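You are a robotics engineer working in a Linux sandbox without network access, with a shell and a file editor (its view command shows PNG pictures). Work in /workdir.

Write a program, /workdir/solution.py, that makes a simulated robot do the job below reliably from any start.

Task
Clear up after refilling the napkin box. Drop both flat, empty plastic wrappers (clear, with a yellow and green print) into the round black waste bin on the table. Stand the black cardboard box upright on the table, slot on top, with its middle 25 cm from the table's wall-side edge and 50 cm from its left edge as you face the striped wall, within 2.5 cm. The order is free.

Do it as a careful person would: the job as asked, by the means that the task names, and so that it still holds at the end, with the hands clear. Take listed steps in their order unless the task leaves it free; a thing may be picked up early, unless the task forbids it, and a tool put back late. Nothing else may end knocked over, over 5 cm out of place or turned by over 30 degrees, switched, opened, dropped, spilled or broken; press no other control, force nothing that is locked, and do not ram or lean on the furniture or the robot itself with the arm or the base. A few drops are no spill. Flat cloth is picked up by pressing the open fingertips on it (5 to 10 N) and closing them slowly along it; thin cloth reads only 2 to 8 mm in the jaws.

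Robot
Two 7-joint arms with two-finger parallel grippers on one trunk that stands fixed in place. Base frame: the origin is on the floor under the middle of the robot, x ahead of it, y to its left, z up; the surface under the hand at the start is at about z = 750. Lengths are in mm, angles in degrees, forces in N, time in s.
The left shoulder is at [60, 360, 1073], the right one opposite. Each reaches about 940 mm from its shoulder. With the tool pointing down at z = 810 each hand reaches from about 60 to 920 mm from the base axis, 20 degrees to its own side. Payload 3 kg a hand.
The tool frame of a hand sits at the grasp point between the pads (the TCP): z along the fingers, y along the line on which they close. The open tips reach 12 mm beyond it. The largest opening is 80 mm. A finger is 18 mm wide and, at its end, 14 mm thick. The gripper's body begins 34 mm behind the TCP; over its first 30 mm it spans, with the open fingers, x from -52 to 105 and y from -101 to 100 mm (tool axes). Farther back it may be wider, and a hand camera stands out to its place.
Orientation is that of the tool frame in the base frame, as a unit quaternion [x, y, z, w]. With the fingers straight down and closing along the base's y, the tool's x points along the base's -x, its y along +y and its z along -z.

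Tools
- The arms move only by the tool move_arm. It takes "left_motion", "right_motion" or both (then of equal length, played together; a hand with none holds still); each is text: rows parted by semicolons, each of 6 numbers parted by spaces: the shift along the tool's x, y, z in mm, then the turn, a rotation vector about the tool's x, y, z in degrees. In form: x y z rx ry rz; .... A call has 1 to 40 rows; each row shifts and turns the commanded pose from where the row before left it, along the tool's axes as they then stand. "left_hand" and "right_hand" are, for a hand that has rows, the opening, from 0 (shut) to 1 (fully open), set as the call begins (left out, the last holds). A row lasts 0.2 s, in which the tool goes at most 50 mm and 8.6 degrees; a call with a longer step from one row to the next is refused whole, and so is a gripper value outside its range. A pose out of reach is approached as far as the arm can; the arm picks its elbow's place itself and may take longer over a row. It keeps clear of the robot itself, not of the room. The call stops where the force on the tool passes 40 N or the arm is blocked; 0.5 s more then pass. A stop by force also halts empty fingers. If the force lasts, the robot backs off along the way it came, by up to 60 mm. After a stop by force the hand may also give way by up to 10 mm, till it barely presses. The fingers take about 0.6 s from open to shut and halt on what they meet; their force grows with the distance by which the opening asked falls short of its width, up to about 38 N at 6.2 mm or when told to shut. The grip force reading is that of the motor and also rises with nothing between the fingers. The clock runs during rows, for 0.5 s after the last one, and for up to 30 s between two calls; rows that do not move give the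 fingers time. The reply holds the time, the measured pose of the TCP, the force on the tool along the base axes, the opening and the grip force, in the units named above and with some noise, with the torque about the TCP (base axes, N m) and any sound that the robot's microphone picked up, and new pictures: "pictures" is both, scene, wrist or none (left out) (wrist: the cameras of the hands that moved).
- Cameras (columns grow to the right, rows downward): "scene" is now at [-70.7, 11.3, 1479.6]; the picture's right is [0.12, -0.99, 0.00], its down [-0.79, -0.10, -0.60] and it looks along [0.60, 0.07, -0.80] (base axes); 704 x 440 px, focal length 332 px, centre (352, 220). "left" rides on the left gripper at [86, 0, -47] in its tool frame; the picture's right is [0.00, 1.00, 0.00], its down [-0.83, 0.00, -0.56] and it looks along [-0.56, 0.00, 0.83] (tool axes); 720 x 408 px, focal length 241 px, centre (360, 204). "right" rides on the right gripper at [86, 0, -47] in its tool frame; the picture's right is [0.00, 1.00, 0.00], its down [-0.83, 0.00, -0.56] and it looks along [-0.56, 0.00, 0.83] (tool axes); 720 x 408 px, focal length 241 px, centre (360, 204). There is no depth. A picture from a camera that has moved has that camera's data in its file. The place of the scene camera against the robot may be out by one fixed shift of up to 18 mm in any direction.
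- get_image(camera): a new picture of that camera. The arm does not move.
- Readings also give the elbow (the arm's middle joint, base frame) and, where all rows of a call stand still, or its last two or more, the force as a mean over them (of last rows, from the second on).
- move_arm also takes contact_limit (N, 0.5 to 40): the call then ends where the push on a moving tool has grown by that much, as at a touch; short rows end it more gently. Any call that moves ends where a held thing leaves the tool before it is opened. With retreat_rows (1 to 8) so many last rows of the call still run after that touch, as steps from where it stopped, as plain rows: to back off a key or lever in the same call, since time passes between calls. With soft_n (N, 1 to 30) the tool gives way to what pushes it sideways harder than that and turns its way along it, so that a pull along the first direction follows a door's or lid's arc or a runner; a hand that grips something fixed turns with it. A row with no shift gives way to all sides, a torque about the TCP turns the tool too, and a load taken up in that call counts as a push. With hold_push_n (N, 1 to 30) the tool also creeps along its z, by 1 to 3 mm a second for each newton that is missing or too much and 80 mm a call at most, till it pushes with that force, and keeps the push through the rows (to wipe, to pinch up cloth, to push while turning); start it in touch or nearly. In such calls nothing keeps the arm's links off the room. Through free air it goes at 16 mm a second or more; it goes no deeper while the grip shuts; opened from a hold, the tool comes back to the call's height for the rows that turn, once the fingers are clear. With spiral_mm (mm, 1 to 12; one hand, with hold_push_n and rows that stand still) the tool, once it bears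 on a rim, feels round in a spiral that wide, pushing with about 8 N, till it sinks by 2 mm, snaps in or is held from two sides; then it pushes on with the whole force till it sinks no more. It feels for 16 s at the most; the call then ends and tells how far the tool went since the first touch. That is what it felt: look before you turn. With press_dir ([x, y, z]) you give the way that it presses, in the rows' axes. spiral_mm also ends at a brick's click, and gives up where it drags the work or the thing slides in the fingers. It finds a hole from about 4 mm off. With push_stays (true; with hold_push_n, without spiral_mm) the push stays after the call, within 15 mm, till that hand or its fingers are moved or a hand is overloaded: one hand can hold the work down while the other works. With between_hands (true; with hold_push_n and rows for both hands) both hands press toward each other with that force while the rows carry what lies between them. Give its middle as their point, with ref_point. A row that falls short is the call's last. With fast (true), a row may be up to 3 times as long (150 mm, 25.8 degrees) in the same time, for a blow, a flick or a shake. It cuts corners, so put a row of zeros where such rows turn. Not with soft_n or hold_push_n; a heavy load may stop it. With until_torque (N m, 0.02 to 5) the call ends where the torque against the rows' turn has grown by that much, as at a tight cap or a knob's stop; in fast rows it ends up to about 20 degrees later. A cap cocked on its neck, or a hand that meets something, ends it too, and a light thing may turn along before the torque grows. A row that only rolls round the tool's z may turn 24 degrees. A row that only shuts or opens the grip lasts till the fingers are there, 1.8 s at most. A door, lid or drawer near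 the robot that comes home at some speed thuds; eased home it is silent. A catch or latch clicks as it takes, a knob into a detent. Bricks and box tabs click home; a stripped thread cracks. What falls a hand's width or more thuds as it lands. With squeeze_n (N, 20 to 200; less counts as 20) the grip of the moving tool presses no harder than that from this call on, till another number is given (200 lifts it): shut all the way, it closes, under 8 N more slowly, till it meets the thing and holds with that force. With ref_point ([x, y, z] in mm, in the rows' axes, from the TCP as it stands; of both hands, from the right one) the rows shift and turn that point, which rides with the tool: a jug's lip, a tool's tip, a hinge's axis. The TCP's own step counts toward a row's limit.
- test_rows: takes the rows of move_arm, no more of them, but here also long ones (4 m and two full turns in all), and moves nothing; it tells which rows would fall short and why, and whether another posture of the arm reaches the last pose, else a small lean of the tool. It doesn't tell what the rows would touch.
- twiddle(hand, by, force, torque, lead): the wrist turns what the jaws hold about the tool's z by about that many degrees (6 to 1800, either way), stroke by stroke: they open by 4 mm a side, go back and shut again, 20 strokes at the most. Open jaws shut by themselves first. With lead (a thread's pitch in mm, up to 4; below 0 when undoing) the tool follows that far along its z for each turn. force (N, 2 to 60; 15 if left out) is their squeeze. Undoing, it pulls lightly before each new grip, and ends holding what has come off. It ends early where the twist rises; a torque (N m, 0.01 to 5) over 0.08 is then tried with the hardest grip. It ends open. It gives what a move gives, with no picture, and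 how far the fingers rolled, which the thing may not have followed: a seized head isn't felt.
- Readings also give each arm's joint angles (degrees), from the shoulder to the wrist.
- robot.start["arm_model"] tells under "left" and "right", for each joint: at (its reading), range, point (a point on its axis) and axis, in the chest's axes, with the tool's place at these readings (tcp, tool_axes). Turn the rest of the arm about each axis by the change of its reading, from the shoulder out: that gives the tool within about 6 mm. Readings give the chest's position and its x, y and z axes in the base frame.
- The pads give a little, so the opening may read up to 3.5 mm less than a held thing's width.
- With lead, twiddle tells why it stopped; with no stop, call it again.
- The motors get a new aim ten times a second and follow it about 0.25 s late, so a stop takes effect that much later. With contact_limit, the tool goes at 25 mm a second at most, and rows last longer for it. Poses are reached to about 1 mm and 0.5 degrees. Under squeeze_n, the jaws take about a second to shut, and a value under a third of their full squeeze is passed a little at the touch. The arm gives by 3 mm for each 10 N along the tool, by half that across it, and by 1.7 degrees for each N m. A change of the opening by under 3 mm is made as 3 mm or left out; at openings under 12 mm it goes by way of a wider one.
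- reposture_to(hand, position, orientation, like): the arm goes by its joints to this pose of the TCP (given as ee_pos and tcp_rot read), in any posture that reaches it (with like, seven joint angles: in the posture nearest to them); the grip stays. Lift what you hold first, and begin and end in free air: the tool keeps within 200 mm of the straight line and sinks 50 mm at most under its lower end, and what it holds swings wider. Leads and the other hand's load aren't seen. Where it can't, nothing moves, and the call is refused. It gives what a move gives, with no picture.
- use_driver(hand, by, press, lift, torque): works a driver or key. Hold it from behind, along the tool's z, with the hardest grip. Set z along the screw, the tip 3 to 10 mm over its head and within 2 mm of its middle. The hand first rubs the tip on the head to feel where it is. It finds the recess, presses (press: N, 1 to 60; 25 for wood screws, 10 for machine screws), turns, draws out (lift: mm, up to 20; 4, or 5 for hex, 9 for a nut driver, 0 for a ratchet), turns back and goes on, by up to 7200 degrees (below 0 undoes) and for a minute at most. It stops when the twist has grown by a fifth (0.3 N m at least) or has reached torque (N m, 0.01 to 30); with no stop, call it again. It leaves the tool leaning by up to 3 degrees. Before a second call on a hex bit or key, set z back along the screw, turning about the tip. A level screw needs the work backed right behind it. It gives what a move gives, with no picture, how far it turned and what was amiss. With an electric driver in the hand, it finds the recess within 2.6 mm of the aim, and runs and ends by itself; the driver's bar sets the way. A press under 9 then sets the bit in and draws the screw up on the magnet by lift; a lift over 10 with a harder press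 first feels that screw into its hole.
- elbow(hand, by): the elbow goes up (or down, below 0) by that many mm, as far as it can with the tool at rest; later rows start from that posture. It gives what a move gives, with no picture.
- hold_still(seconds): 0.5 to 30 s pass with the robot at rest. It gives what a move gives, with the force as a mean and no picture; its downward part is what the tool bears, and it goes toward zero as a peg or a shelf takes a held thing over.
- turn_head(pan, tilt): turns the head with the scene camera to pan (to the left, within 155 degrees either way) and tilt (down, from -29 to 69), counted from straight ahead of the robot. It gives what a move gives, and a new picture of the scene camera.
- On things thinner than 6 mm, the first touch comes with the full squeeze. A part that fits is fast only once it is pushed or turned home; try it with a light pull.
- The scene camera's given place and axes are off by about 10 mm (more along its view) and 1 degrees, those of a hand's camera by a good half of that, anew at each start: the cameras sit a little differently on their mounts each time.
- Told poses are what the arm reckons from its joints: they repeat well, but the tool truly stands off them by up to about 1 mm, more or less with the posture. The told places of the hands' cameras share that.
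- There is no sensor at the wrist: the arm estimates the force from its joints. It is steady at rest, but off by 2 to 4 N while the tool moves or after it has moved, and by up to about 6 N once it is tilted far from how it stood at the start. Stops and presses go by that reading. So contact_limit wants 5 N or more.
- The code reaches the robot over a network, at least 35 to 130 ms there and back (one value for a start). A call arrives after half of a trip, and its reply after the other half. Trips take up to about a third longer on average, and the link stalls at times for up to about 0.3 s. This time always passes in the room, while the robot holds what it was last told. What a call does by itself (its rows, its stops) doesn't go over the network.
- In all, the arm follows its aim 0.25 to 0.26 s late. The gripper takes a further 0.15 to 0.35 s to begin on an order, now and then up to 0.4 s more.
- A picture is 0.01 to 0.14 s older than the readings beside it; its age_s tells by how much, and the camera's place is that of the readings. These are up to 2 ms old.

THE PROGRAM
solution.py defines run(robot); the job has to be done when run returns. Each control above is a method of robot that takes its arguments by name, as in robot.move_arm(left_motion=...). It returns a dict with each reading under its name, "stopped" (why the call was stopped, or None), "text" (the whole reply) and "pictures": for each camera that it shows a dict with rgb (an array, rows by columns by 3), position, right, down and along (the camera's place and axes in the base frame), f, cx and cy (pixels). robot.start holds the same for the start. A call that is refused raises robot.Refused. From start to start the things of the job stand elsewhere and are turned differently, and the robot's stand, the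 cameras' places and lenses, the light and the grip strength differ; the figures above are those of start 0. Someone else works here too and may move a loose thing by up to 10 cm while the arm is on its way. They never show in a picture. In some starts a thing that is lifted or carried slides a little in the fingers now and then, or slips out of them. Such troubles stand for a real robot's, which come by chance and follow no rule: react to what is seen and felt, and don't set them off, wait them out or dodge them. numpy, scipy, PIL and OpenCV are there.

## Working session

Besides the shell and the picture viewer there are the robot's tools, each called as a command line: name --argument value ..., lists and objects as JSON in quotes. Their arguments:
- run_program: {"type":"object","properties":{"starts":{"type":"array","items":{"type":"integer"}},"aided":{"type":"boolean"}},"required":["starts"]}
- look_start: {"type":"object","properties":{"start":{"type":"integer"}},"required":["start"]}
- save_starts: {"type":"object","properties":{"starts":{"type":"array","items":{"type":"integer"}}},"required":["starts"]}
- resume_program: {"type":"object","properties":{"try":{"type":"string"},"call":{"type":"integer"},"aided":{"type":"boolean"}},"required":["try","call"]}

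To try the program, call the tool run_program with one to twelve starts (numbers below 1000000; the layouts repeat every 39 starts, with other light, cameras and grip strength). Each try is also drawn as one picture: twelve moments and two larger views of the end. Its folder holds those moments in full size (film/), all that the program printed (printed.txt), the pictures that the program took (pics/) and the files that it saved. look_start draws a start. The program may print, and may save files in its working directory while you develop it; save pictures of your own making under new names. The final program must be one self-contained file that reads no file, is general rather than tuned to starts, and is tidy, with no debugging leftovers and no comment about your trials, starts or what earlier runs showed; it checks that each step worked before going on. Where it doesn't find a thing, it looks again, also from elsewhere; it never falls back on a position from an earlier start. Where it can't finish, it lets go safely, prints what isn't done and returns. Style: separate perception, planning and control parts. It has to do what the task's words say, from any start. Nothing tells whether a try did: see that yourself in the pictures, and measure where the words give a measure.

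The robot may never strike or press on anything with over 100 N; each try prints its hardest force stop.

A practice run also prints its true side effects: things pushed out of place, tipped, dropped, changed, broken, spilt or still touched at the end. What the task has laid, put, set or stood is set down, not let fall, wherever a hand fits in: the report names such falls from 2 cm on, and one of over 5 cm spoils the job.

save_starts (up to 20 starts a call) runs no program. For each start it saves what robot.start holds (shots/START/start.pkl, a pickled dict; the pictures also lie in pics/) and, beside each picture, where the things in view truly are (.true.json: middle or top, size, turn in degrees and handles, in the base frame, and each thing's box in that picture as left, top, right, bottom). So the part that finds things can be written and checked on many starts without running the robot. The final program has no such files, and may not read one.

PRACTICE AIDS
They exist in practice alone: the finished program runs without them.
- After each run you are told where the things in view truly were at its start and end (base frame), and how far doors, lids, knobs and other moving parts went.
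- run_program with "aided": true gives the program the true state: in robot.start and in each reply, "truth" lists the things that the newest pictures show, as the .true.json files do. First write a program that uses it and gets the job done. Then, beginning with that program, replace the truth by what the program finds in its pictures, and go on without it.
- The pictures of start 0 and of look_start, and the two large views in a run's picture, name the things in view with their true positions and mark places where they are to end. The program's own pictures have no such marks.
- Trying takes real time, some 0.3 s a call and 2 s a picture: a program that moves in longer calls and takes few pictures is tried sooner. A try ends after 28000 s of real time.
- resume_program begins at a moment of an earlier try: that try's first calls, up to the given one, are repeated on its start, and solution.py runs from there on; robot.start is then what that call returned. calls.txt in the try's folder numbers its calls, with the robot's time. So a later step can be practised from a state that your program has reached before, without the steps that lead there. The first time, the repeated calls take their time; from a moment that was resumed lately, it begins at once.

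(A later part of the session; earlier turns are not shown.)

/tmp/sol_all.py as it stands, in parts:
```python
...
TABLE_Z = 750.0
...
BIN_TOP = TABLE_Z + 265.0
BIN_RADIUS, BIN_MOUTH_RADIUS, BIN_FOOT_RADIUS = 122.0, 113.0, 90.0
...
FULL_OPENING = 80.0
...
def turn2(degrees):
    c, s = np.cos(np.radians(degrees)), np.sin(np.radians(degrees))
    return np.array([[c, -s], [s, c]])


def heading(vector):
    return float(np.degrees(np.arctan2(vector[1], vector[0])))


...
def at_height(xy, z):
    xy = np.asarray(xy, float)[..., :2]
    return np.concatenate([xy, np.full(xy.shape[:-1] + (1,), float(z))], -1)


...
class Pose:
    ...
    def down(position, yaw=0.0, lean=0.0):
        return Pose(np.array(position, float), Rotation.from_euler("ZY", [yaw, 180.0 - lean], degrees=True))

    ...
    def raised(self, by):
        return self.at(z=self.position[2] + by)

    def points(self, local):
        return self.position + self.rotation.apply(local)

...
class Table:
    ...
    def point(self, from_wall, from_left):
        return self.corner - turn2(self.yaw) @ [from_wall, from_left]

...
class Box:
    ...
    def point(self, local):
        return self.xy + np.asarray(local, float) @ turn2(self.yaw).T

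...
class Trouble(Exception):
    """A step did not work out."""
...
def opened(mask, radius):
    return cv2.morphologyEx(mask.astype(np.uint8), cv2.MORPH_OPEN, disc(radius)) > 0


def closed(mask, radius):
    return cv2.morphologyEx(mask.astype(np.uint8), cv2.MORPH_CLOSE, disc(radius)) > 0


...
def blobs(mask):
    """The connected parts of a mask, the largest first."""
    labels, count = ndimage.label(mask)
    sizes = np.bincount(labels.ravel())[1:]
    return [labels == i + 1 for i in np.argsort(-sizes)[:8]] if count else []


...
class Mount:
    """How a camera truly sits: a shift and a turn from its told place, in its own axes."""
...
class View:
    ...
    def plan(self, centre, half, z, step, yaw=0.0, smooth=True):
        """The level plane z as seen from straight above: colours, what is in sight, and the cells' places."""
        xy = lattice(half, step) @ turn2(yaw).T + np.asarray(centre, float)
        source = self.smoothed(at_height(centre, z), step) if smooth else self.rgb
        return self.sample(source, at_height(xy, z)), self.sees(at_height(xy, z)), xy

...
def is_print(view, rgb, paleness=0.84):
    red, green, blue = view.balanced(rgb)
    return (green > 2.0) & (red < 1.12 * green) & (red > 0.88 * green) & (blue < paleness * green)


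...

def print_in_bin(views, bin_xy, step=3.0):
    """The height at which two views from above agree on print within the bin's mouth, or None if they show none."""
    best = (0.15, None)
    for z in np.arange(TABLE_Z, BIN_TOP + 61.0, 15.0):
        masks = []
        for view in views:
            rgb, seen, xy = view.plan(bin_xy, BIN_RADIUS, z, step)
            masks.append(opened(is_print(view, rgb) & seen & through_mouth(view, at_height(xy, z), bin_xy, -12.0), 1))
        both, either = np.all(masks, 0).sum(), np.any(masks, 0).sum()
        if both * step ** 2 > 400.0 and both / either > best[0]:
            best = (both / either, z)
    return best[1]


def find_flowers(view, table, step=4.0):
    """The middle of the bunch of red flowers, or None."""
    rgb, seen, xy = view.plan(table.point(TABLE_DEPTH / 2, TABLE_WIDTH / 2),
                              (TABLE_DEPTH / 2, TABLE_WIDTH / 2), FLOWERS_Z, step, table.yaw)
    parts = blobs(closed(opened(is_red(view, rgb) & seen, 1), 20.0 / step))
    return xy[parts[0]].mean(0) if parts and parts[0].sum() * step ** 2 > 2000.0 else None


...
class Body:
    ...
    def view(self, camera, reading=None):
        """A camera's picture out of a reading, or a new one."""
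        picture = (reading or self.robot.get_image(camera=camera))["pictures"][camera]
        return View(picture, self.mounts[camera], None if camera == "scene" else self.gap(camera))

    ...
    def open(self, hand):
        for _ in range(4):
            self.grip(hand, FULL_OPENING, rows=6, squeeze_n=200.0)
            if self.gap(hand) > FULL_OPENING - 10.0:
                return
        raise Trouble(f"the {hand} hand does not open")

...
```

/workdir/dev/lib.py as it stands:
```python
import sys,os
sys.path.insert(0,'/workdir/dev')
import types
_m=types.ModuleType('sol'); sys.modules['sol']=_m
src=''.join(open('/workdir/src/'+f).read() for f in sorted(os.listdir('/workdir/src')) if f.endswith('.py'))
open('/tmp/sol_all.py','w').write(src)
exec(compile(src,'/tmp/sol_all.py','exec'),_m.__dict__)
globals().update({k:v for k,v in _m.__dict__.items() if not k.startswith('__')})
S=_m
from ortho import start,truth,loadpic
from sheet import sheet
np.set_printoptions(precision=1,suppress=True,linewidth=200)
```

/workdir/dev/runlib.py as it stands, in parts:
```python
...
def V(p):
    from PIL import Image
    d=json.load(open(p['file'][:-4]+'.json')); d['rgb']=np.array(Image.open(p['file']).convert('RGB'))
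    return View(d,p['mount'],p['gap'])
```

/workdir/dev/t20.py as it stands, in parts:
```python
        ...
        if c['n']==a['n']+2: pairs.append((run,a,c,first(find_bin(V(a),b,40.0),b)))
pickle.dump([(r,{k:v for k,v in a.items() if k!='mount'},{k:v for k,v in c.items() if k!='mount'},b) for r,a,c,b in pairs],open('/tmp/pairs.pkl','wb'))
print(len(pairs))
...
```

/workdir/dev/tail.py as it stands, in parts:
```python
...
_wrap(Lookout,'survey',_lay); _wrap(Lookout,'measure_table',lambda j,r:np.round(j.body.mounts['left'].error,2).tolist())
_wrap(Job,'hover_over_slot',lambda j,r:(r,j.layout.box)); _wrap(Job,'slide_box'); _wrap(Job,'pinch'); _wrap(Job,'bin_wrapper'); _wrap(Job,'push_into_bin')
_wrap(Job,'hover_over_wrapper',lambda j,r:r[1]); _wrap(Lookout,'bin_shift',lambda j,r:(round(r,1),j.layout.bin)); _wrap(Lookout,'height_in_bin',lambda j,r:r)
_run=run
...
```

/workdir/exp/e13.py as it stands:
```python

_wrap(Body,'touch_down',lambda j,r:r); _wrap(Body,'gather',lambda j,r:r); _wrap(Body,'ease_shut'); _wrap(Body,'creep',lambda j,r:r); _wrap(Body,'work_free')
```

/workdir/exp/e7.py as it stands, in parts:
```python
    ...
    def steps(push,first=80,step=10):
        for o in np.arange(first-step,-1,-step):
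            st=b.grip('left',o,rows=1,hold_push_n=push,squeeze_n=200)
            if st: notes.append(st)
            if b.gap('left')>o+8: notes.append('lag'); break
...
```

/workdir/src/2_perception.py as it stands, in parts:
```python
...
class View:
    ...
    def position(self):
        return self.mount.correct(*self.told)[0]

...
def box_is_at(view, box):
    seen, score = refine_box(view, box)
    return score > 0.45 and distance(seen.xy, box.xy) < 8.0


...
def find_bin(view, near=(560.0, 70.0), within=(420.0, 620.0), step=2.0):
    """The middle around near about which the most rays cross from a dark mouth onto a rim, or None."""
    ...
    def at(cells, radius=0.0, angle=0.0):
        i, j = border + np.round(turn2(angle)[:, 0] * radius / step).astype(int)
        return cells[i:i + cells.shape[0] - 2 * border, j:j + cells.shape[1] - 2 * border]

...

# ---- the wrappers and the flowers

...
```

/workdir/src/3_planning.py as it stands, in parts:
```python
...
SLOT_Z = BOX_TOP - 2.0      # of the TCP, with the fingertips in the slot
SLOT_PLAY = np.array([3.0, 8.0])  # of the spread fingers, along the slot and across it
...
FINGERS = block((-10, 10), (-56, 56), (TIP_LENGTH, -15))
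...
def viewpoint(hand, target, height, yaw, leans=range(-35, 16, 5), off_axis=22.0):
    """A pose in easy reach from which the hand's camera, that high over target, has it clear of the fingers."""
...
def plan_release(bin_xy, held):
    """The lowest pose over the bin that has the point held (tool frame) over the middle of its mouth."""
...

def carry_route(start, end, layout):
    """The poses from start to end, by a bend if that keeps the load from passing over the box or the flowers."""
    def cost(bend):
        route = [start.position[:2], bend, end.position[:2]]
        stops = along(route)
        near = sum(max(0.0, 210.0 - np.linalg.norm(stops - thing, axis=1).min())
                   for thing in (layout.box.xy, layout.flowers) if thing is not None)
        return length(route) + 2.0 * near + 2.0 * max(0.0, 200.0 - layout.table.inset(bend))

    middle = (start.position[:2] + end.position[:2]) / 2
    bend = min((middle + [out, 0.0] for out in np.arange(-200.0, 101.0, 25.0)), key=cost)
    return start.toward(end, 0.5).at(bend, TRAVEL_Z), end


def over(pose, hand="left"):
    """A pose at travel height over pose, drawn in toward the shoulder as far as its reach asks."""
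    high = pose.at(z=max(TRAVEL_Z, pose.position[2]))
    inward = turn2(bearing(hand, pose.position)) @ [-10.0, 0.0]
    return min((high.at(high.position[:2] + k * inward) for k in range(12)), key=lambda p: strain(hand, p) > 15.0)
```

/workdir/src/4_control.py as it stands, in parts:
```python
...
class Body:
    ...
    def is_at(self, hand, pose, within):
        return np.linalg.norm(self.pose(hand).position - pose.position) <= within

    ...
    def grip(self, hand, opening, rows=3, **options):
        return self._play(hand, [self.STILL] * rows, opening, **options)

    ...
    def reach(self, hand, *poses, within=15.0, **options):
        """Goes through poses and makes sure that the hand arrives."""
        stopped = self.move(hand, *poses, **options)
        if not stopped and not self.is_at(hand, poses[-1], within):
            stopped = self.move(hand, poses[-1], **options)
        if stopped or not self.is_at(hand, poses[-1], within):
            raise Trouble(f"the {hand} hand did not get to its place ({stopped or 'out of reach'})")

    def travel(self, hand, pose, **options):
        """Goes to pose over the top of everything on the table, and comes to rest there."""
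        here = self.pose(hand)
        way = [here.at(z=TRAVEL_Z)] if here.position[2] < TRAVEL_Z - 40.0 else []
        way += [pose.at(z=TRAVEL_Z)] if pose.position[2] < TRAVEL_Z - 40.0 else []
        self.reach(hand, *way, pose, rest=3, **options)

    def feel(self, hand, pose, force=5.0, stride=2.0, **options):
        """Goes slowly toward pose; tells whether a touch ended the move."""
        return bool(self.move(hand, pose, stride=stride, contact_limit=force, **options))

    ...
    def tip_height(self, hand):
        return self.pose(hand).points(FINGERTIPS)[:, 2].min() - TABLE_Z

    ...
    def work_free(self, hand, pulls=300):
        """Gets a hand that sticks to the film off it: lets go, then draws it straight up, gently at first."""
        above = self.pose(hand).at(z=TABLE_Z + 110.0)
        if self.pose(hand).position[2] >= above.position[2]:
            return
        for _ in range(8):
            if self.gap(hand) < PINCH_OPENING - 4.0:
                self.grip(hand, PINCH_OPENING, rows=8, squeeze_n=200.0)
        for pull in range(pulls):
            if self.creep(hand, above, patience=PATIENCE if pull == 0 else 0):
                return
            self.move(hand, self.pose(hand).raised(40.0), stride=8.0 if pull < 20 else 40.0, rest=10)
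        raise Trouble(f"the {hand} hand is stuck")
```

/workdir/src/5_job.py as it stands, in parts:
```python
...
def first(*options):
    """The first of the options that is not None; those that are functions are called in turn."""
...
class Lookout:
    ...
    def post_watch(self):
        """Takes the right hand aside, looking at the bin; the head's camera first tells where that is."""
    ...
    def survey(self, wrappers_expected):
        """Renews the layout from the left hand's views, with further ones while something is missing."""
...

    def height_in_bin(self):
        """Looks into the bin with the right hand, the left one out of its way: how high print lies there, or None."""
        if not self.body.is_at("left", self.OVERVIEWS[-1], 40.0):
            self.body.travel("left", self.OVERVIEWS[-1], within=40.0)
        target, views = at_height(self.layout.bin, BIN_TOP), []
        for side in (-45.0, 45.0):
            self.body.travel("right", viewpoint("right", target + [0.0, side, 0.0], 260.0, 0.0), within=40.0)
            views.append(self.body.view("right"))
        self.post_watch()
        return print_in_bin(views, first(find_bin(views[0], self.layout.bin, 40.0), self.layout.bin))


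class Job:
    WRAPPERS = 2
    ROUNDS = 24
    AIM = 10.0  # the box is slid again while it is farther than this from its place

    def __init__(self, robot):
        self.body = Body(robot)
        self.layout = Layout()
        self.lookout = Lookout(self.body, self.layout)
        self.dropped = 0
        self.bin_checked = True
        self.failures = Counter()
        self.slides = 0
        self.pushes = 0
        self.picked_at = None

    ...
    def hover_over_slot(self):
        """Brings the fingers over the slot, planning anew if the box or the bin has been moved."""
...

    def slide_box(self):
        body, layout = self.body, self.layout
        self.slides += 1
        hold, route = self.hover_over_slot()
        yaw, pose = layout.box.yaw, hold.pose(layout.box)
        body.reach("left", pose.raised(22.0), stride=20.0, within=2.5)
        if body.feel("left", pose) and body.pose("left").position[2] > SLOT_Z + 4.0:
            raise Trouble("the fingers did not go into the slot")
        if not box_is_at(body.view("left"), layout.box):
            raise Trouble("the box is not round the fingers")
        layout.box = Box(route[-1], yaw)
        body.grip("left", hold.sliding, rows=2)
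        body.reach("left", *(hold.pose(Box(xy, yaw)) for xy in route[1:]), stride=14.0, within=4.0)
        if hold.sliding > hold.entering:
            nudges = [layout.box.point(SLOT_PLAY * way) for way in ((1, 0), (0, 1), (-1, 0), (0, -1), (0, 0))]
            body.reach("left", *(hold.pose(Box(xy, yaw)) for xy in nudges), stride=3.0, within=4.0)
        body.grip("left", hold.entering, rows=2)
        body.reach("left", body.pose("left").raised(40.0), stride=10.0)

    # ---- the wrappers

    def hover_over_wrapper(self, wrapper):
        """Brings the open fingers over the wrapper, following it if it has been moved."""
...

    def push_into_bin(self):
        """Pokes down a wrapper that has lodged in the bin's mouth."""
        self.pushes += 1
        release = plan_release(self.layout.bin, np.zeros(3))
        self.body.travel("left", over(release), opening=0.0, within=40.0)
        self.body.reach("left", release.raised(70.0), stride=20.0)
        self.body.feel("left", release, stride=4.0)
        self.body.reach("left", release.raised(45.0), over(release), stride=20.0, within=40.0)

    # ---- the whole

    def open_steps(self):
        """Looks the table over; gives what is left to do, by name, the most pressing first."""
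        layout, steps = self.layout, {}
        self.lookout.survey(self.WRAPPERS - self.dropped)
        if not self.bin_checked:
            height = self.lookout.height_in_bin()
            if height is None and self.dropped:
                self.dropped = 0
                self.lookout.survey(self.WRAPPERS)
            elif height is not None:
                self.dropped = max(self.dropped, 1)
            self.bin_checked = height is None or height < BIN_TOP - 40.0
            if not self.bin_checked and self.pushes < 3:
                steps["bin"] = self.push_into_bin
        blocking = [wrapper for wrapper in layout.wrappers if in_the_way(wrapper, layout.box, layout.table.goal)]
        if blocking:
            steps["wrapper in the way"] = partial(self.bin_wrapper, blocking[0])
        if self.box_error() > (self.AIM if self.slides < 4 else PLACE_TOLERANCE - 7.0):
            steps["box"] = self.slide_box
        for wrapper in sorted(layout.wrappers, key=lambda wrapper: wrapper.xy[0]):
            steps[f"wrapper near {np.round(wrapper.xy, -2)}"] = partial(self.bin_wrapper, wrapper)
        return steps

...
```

View /workdir/view/rim.png

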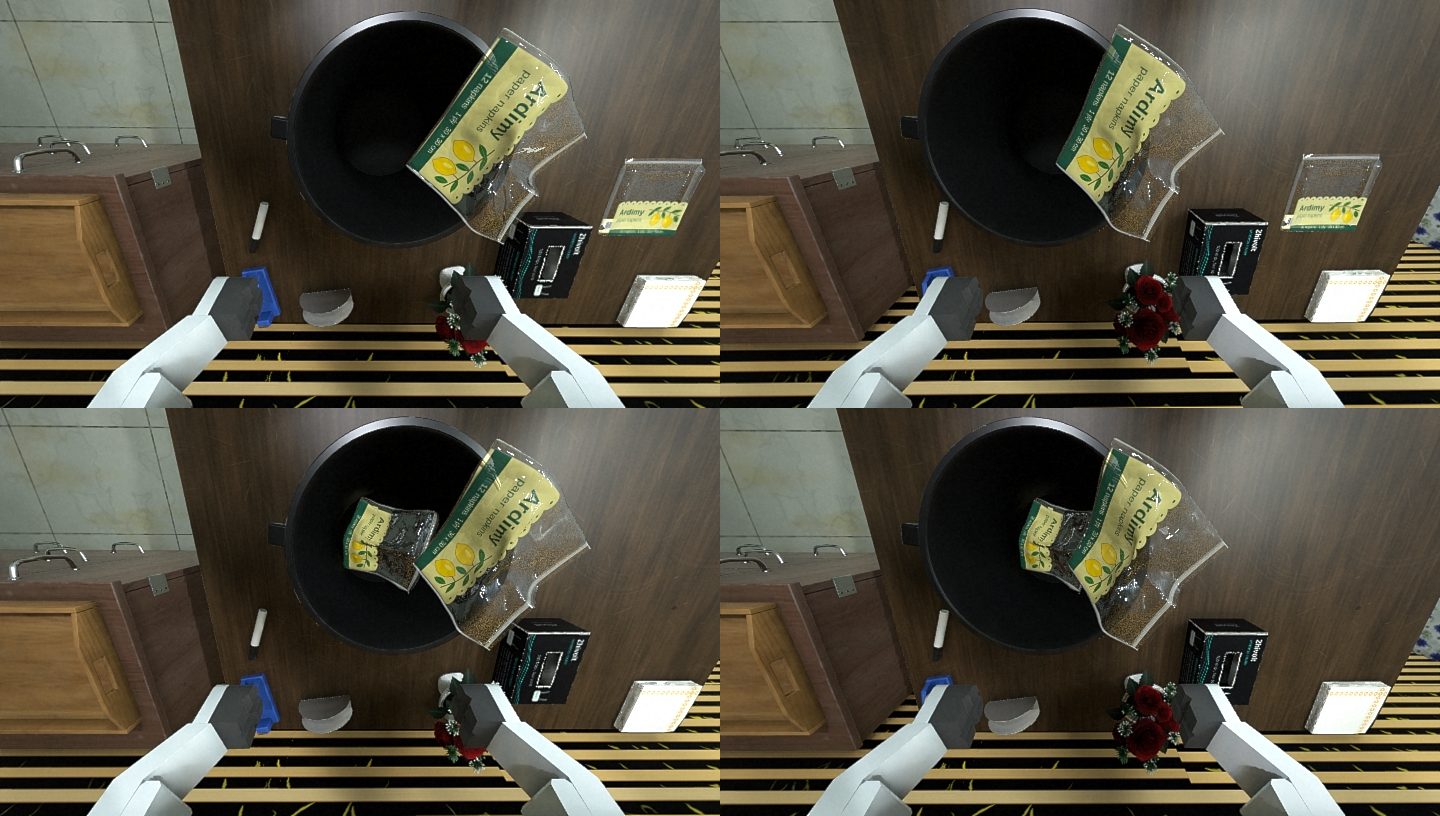

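```bash
cd /workdir && python3 - <<'EOF'
p='src/2_perception.py'; s=open(p).read()
old=s[s.index('def print_in_bin('):s.index('def find_flowers(')]
new='''def shows_print_in_bin(view, bin_xy, step=2.0):
    rgb, seen, xy = view.plan(bin_xy, BIN_RADIUS, BIN_TOP, step)
    inside = np.linalg.norm(xy - bin_xy, axis=-1) < BIN_MOUTH_RADIUS - 3.0
    return opened(is_print(view, rgb) & seen & inside, 1).sum() * step ** 2 > 60.0


def find_lodged(views, bin_xy, step=2.0):
    """Where two views from above, set apart along y, agree on print at the height of the bin's rim, or None."""
    def local_mean(values):
        return cv2.GaussianBlur(values, (0, 0), 10.0 / step)

    agreed = False
    for z in np.arange(BIN_TOP - 45.0, BIN_TOP + 46.0, 5.0):
        plans = [view.plan(bin_xy, BIN_RADIUS + 130.0, z, step) for view in views]
        both = np.all([closed(is_print(view, rgb) & seen, 5.0 / step) for view, (rgb, seen, _) in zip(views, plans)], 0)
        one, other = (np.gradient(np.sqrt(rgb.mean(-1)), axis=1) for rgb, _, _ in plans)
        agreed = agreed | both & (2.0 * local_mean(one * other) > 0.8 * local_mean(one ** 2 + other ** 2 + 0.01))
    parts = blobs(agreed)
    return plans[0][2][parts[0]].mean(0) if parts and parts[0].sum() * step ** 2 > 1500.0 else None


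'''
s=s.replace(old,new)
open(p,'w').write(s)
EOF
cat > dev/t21.py <<'EOF'
from runlib import *
import pickle,time
pairs=pickle.load(open('/tmp/pairs.pkl','rb'))
src=open('/tmp/sol_all.py').read(); f=src[src.index('def find_lodged'):src.index('def find_flowers')].replace('find_lodged','area_lodged')
f=f[:f.index('    return plans[0][2]')]+'    return (parts[0].sum()*step**2 if parts else 0)\n'
exec(f)
out=[]
for r,a,c,b in pairs:
    a['mount']=c['mount']=Mount(); vs=[V(a),V(c)]; t=time.time()
    A=area_lodged(vs,b); dt=time.time()-t
    sh=[int(shows_print_in_bin(v,b)) for v in vs]
    out.append(A)
    if A>300 or sum(sh)<2: print(r,a['n'],A,sh,find_lodged(vs,b),b)
print(dt,np.sort(out)[::-1][:20])
EOF
cd dev && python3 t21.py
```

```text
066_start1056 81 0 [0, 0] None [ 486. -216.]
066_start1057 74 0 [0, 0] None [ 544. -216.]
066_start1057 97 0 [0, 0] None [ 544. -216.]
066_start1057 154 0 [0, 0] None [ 544. -216.]
066_start1057 190 0 [0, 0] None [ 544. -216.]
066_start1058 66 0 [0, 0] None [ 494. -258.]
066_start1060 67 0 [0, 0] None [ 360. -214.]
066_start1061 83 0 [0, 0] None [ 598. -236.]
067_start1057 66 0 [0, 0] None [ 544. -216.]
067_start1062 64 0 [0, 0] None [ 666. -194.]
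067_start1063 65 0 [0, 0] None [ 446. -224.]
067_start1064 82 0 [0, 0] None [ 464. -204.]
067_start1065 65 0 [0, 0] None [ 570. -214.]
067_start1066 67 0 [0, 0] None [ 344. -278.]
067_start1067 65 0 [0, 0] None [520. -50.]
067_start1068 83 0 [0, 0] None [ 342. -170.]
067_start1069 65 0 [0, 0] None [ 352. -168.]
0.5432491302490234 [296. 156. 128. 120.  68.   0.   0.   0.   0.   0.   0.   0.   0.   0.   0.   0.   0.   0.   0.   0.]
```

```bash
cd /workdir && cat > dev/t22.py <<'EOF'
from runlib import *
import pickle,time
from PIL import Image
pairs=pickle.load(open('/tmp/pairs.pkl','rb'))
def ratio(views,bin_xy,step=2.0,blur=1.0,win=10.0):
    lm=lambda v: cv2.GaussianBlur(v,(0,0),win/step)
    best=0
    for z in np.arange(BIN_TOP - 45.0, BIN_TOP + 46.0, 5.0):
        plans = [view.plan(bin_xy, BIN_RADIUS + 130.0, z, step) for view in views]
        both = np.all([closed(is_print(view, rgb) & seen, 5.0 / step) for view, (rgb, seen, _) in zip(views, plans)], 0)
        one, other = (np.gradient(cv2.GaussianBlur(np.sqrt(rgb.mean(-1)),(0,0),blur), axis=1) for rgb, _, _ in plans)
        best=np.maximum(best,both*2*lm(one*other)/lm(one**2+other**2+0.01))
    return best,plans
if __name__=='__main__':
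  r,a,c,b=[p for p in pairs if p[0]=='067_start1059'][-1]; a['mount']=c['mount']=Mount(); vs=[V(a),V(c)]
  print(b,vs[0].position,vs[1].position)
  ims=[]
  for blur in (0.3,1.0,1.5):
    best,plans=ratio(vs,b,blur=blur); ims.append(np.dstack([np.clip((best-0.5)*510,0,255)]*3)); print(blur,[(best>t).sum()*4 for t in (0.5,0.6,0.7,0.8,0.9)])
  ims+=[v.plan(b,252,1010,2.0)[0] for v in vs]
  Image.fromarray(np.hstack(ims).astype(np.uint8)).save('/workdir/view/r.png')
EOF
cd dev && python3 t22.py
```

```text
[ 448. -122.] [ 422.3 -167.3 1275. ] [ 424.4  -76.5 1276. ]
0.3 [np.int64(3372), np.int64(1876), np.int64(1044), np.int64(244), np.int64(52)]
1.0 [np.int64(5568), np.int64(4600), np.int64(3164), np.int64(1272), np.int64(60)]
1.5 [np.int64(6380), np.int64(5444), np.int64(4384), np.int64(2748), np.int64(208)]
```

View /workdir/view/r.png

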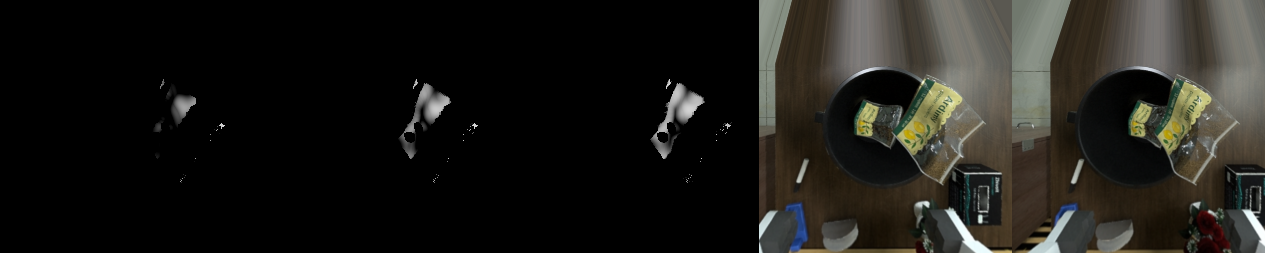

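```bash
cd /workdir && cat > dev/t23.py <<'EOF'
from t22 import *
pos={};neg={}
for r,a,c,b in pairs:
    a['mount']=c['mount']=Mount(); vs=[V(a),V(c)]
    best,_=ratio(vs,b,blur=1.5,win=12.0)
    for t in (0.6,0.7,0.8):
        P=blobs(best>t); (pos if r=='067_start1059' else neg).setdefault(t,[]).append((int(P[0].sum()*4) if P else 0,r[4:],a['n']))
for t in pos: print(t,[p[0] for p in pos[t]],sorted(neg[t])[::-1][:6])
EOF
cd dev && python3 t23.py
```

```text
0.6 [7356, 7544, 7312, 7496, 4940] [(1280, 'start1057', 74), (1232, 'start1057', 154), (1192, 'start1057', 97), (544, 'start1057', 190), (424, 'start1067', 133), (384, 'start1058', 66)]
0.7 [6020, 5816, 5700, 6176, 3396] [(1072, 'start1057', 74), (1040, 'start1057', 154), (1012, 'start1057', 97), (364, 'start1057', 190), (340, 'start1067', 133), (272, 'start1058', 66)]
0.8 [1680, 1652, 1740, 2012, 1032] [(832, 'start1057', 154), (832, 'start1057', 74), (788, 'start1057', 97), (200, 'start1067', 133), (128, 'start1066', 67), (56, 'start1057', 190)]
```

```bash
cd /workdir && python3 - <<'EOF'
p='src/2_perception.py'; s=open(p).read()
old=s[s.index('def find_lodged('):s.index('def find_flowers(')]
new='''def find_lodged(views, bin_xy, step=2.0):
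    """Where two views from above, set apart along y, agree on print at the height of the bin's rim, or None."""
    def blurred(values, width):
        return cv2.GaussianBlur(values, (0, 0), width / step)

    agreed = False
    for z in np.arange(BIN_TOP - 45.0, BIN_TOP + 46.0, 5.0):
        printed, edges = True, []
        for view in views:
            rgb, seen, xy = view.plan(bin_xy, BIN_RADIUS + 130.0, z, step)
            printed = printed & closed(is_print(view, rgb) & seen, 5.0 / step)
            edges.append(np.gradient(blurred(np.sqrt(rgb.mean(-1)), 3.0), axis=1))
        one, other = edges
        agreed = agreed | printed & (2.0 * blurred(one * other, 12.0) > 0.65 * blurred(one ** 2 + other ** 2 + 0.01, 12.0))
    parts = blobs(agreed)
    return xy[parts[0]].mean(0) if parts and parts[0].sum() * step ** 2 > 2200.0 else None


'''
s=s.replace(old,new)
open(p,'w').write(s)

p='src/3_planning.py'; s=open(p).read()
s=s.replace('''def carry_route(''','''def plan_sweep(bin_xy, lodged):
    """Poses that take the fingers from beyond a lodged wrapper just over the rim to the middle, and down."""
    deepest = plan_release(bin_xy, np.zeros(3))
    middle = deepest.raised(BIN_TOP + 12.0 - deepest.points(FINGERS)[:, 2].min())
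    return middle.at(bin_xy + turn2(heading(lodged - bin_xy)) @ [BIN_RADIUS + 150.0, 0.0]), middle, deepest


def carry_route(''')
open(p,'w').write(s)

p='src/5_job.py'; s=open(p).read()
old=s[s.index('    def height_in_bin(self'):s.index('class Job:')]
new='''    def look_into_bin(self):
        """Tells whether the right hand's camera sees print in the bin, and where on its rim (or None)."""
        if not self.body.is_at("left", self.OVERVIEWS[-1], 40.0):  # out of the right hand's way
            self.body.travel("left", self.OVERVIEWS[-1], within=40.0)
        target, views = at_height(self.layout.bin, BIN_TOP), []
        for side in (-45.0, 45.0):
            self.body.travel("right", viewpoint("right", target + [0.0, side, 0.0], 260.0, 0.0), within=40.0)
            views.append(self.body.view("right"))
        self.post_watch()
        middle = first(find_bin(views[0], self.layout.bin, 40.0), self.layout.bin)
        return any(shows_print_in_bin(view, middle) for view in views), find_lodged(views, middle)


'''
s=s.replace(old,new)
old=s[s.index('    def push_into_bin(self'):s.index('    # ---- the whole')]
new='''    def sweep_into_bin(self, lodged):
        """Sweeps a wrapper that lies on the rim into the bin's mouth and pokes it down."""
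        body = self.body
        self.sweeps += 1
        outside, middle, deepest = plan_sweep(self.layout.bin, lodged)
        body.travel("left", outside, opening=FULL_OPENING, within=40.0)
        if body.feel("left", middle, force=8.0, stride=5.0):
            raise Trouble("the fingers caught on something over the bin")
        body.feel("left", deepest, stride=4.0)
        body.reach("left", deepest.raised(45.0), over(deepest), stride=20.0, within=40.0)

'''
s=s.replace(old,new)
s=s.replace('self.pushes = 0','self.sweeps = 0')
old=s[s.index('        if not self.bin_checked:\n            height'):s.index('        blocking = ')]
new='''        if not self.bin_checked:
            filled, lodged = self.lookout.look_into_bin()
            if self.dropped and not filled and lodged is None:
                self.dropped = 0
                self.lookout.survey(self.WRAPPERS)
            self.dropped = max(self.dropped, int(filled))
            self.bin_checked = lodged is None
            if lodged is not None and self.sweeps < 4:
                steps["wrapper on the rim"] = partial(self.sweep_into_bin, lodged)
'''
s=s.replace(old,new)
old=s[s.index('    def slide_box(self'):s.index('    # ---- the wrappers')]
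new='''    def slide_box(self):
        body, layout = self.body, self.layout
        self.slides += 1
        hold, route = self.hover_over_slot()
        yaw, pose = layout.box.yaw, hold.pose(layout.box)
        body.reach("left", pose.raised(22.0), stride=20.0, within=2.5)
        try:
            if body.feel("left", pose) and body.pose("left").position[2] > SLOT_Z + 4.0:
                raise Trouble("the fingers did not go into the slot")
            if not box_is_at(body.view("left"), layout.box):
                raise Trouble("the box is not round the fingers")
            layout.box = Box(route[-1], yaw)
            body.grip("left", hold.sliding, rows=2)
            body.reach("left", *(hold.pose(Box(xy, yaw)) for xy in route[1:]), stride=14.0, within=4.0)
            if hold.sliding > hold.entering:
                nudges = [layout.box.point(SLOT_PLAY * way) for way in ((1, 0), (0, 1), (-1, 0), (0, -1), (0, 0))]
                body.reach("left", *(hold.pose(Box(xy, yaw)) for xy in nudges), stride=3.0, within=4.0)
        finally:
            body.grip("left", hold.entering, rows=2)
            body.reach("left", body.pose("left").raised(40.0), stride=10.0)

'''
s=s.replace(old,new)
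open(p,'w').write(s)

p='src/4_control.py'; s=open(p).read()
s=s.replace('''        above = self.pose(hand).at(z=TABLE_Z + 110.0)
        if self.pose(hand).position[2] >= above.position[2]:
            return
''','''        if self.tip_height(hand) > 60.0:
            return
        above = self.pose(hand).at(z=TABLE_Z + 110.0)
''')
open(p,'w').write(s)
EOF
sed -i "s/_wrap(Job,'push_into_bin')/_wrap(Job,'sweep_into_bin')/; s/_wrap(Lookout,'height_in_bin'/_wrap(Lookout,'look_into_bin'/" dev/tail.py
cat > exp/e25.py <<'EOF'

_i=Job.__init__
def _init(self,robot):
    _i(self,robot); self.bin_checked=False
Job.__init__=_init
EOF
dev/build.sh "exp/e13.py exp/e25.py"; awk '/INJECT slip/{f=1} f' runs/067_start1059/log.txt | grep -m3 " t[0-9]" | cut -c1-100
```

```text
  58 t108.5 left [440.9, -31.8, 1125.1] F [0.9, -0.3, 1.0] gap 79.9 G 0.0 q46 [110.4, 2.4, 73.0] {'s
  59 t109.3 left [440.9, -31.8, 1125.1] F [0.9, -0.3, 1.3] gap 79.9 G 0.0 q46 [110.4, 2.4, 73.0] {} 
  60 t111.5 left [500.1, 30.0, 1269.8] F [1.1, -0.4, 0.1] gap 79.9 G 0.1 q46 [64.5, 4.6, 118.4] {'le
```

resume_program --try "067_start1059" --call 59 --aided true

```text
start 1059: the program ran to its end; ended at 255 s after 76 calls; force stops 0; side effects: none; picture: runs/068_start1059/film.png
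truly, at the start (base frame, mm): spare 12-napkin pack wrapper middle [361.0, 479.0, 753.0]; waste bin middle [454.0, -130.0, 883.0], turned 171.0 degrees; 36-napkin pack wrapper middle [591.0, 490.0, 759.0]; slotted cardboard box middle [427.0, 107.0, 791.0], turned 0.0 degrees; table top [700.0, 120.0, 750.0], turned -90.0 degrees
truly, at the end (base frame, mm): waste bin middle [454.0, -130.0, 883.0], turned 171.0 degrees; 36-napkin pack wrapper middle [453.0, -109.0, 818.0]; slotted cardboard box middle [721.0, 246.0, 791.0], turned 0.0 degrees; table top [700.0, 120.0, 750.0], turned -90.0 degrees; tuck tab middle [638.0, 246.0, 829.0], turned to 3.1 degrees (shut 0.0, open 80.0)
truly, parts that move: box end flap turns from 0 (shut) to 90 (open) degrees: 0 at the start, 0 to 0 on the way, -0 at the end; tuck tab turns from 0 (shut) to 80 (open) degrees: 3.1 at the start, 3.1 to 3.1 on the way, 3.1 at the end
Done.
```

```bash
cd /workdir && r=$(ls runs | tail -1); echo $r; grep -E "^[<!] (surv|look|sweep|bin_w)|TRUTH (spare|waste)|INJECT" runs/$r/log.txt | cut -c1-220 | head -30; awk '/^> sweep/{f=1} /^[<!] sweep/{f=0} f' runs/$r/log.txt | cut -c1-200
```

```text
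068_start1059
< survey cpu 10.7 goal [722.3 247. ] yaw 0.28 box (([720.9, 245. ]), -0.1) bin [ 454. -122.] off [-4. 12.] fl [795.4  59.4] wr [(([595. , 487.4]), 12436)]
< look_into_bin cpu 0.8 (True, array([433.2, -37.1]))
      TRUTH spare 12-napkin pack wrapper [461.0, -124.0, 808.0]   876.0
      TRUTH spare 12-napkin pack wrapper [453.0, -137.0, 789.0]   857.0
< sweep_into_bin cpu 0.0 
< survey cpu 0.5 goal [722.3 247. ] yaw 0.28 box (([721.1, 244.9]), -0.4) bin [ 454. -120.] off [-2. 14.] fl [794.1  59.3] wr [(([593.8, 491.5]), 13332)]
< look_into_bin cpu 0.7 (True, None)
      TRUTH spare 12-napkin pack wrapper [452.0, -143.0, 785.0]   849.0
< bin_wrapper cpu 0.6 
< survey cpu 0.5 goal [722.3 247. ] yaw 0.28 box (([721. , 244.7]), -0.1) bin [ 454. -122.] off [-2. 12.] fl [795.   59.7] wr []
< look_into_bin cpu 0.8 (True, None)
> sweep_into_bin
  28 t163.7 left [389.2, 142.7, 1039.1] F [0.1, -0.5, 1.5] gap 79.9 G 0.0 q46 [148.7, 14.9, 57.1] {'left_hand': 1.0}  
  29 t172.3 left [438.4, -50.6, 1039.4] F [1.1, 0.1, 0.0] gap 79.9 G 0.1 q46 [119.0, -3.8, 57.4] {'contact_limit': 8.0}  
      TRUTH spare 12-napkin pack wrapper [461.0, -124.0, 808.0]   876.0
  30 t175.8 left [456.7, -122.5, 1039.2] F [0.7, -0.6, 1.4] gap 79.9 G 0.0 q46 [103.7, -15.0, 62.6] {'contact_limit': 8.0}  
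      TRUTH spare 12-napkin pack wrapper [453.0, -137.0, 789.0]   857.0
  31 t178.2 left [454.2, -122.0, 1005.1] F [-1.0, 0.4, 0.6] gap 79.9 G 0.1 q46 [106.5, -16.8, 58.4] {'contact_limit': 5.0}  
  32 t180.2 left [454.6, -121.7, 1125.9] F [1.4, -0.4, -0.3] gap 79.9 G 0.1 q46 [95.2, -10.9, 74.1] {}  
```

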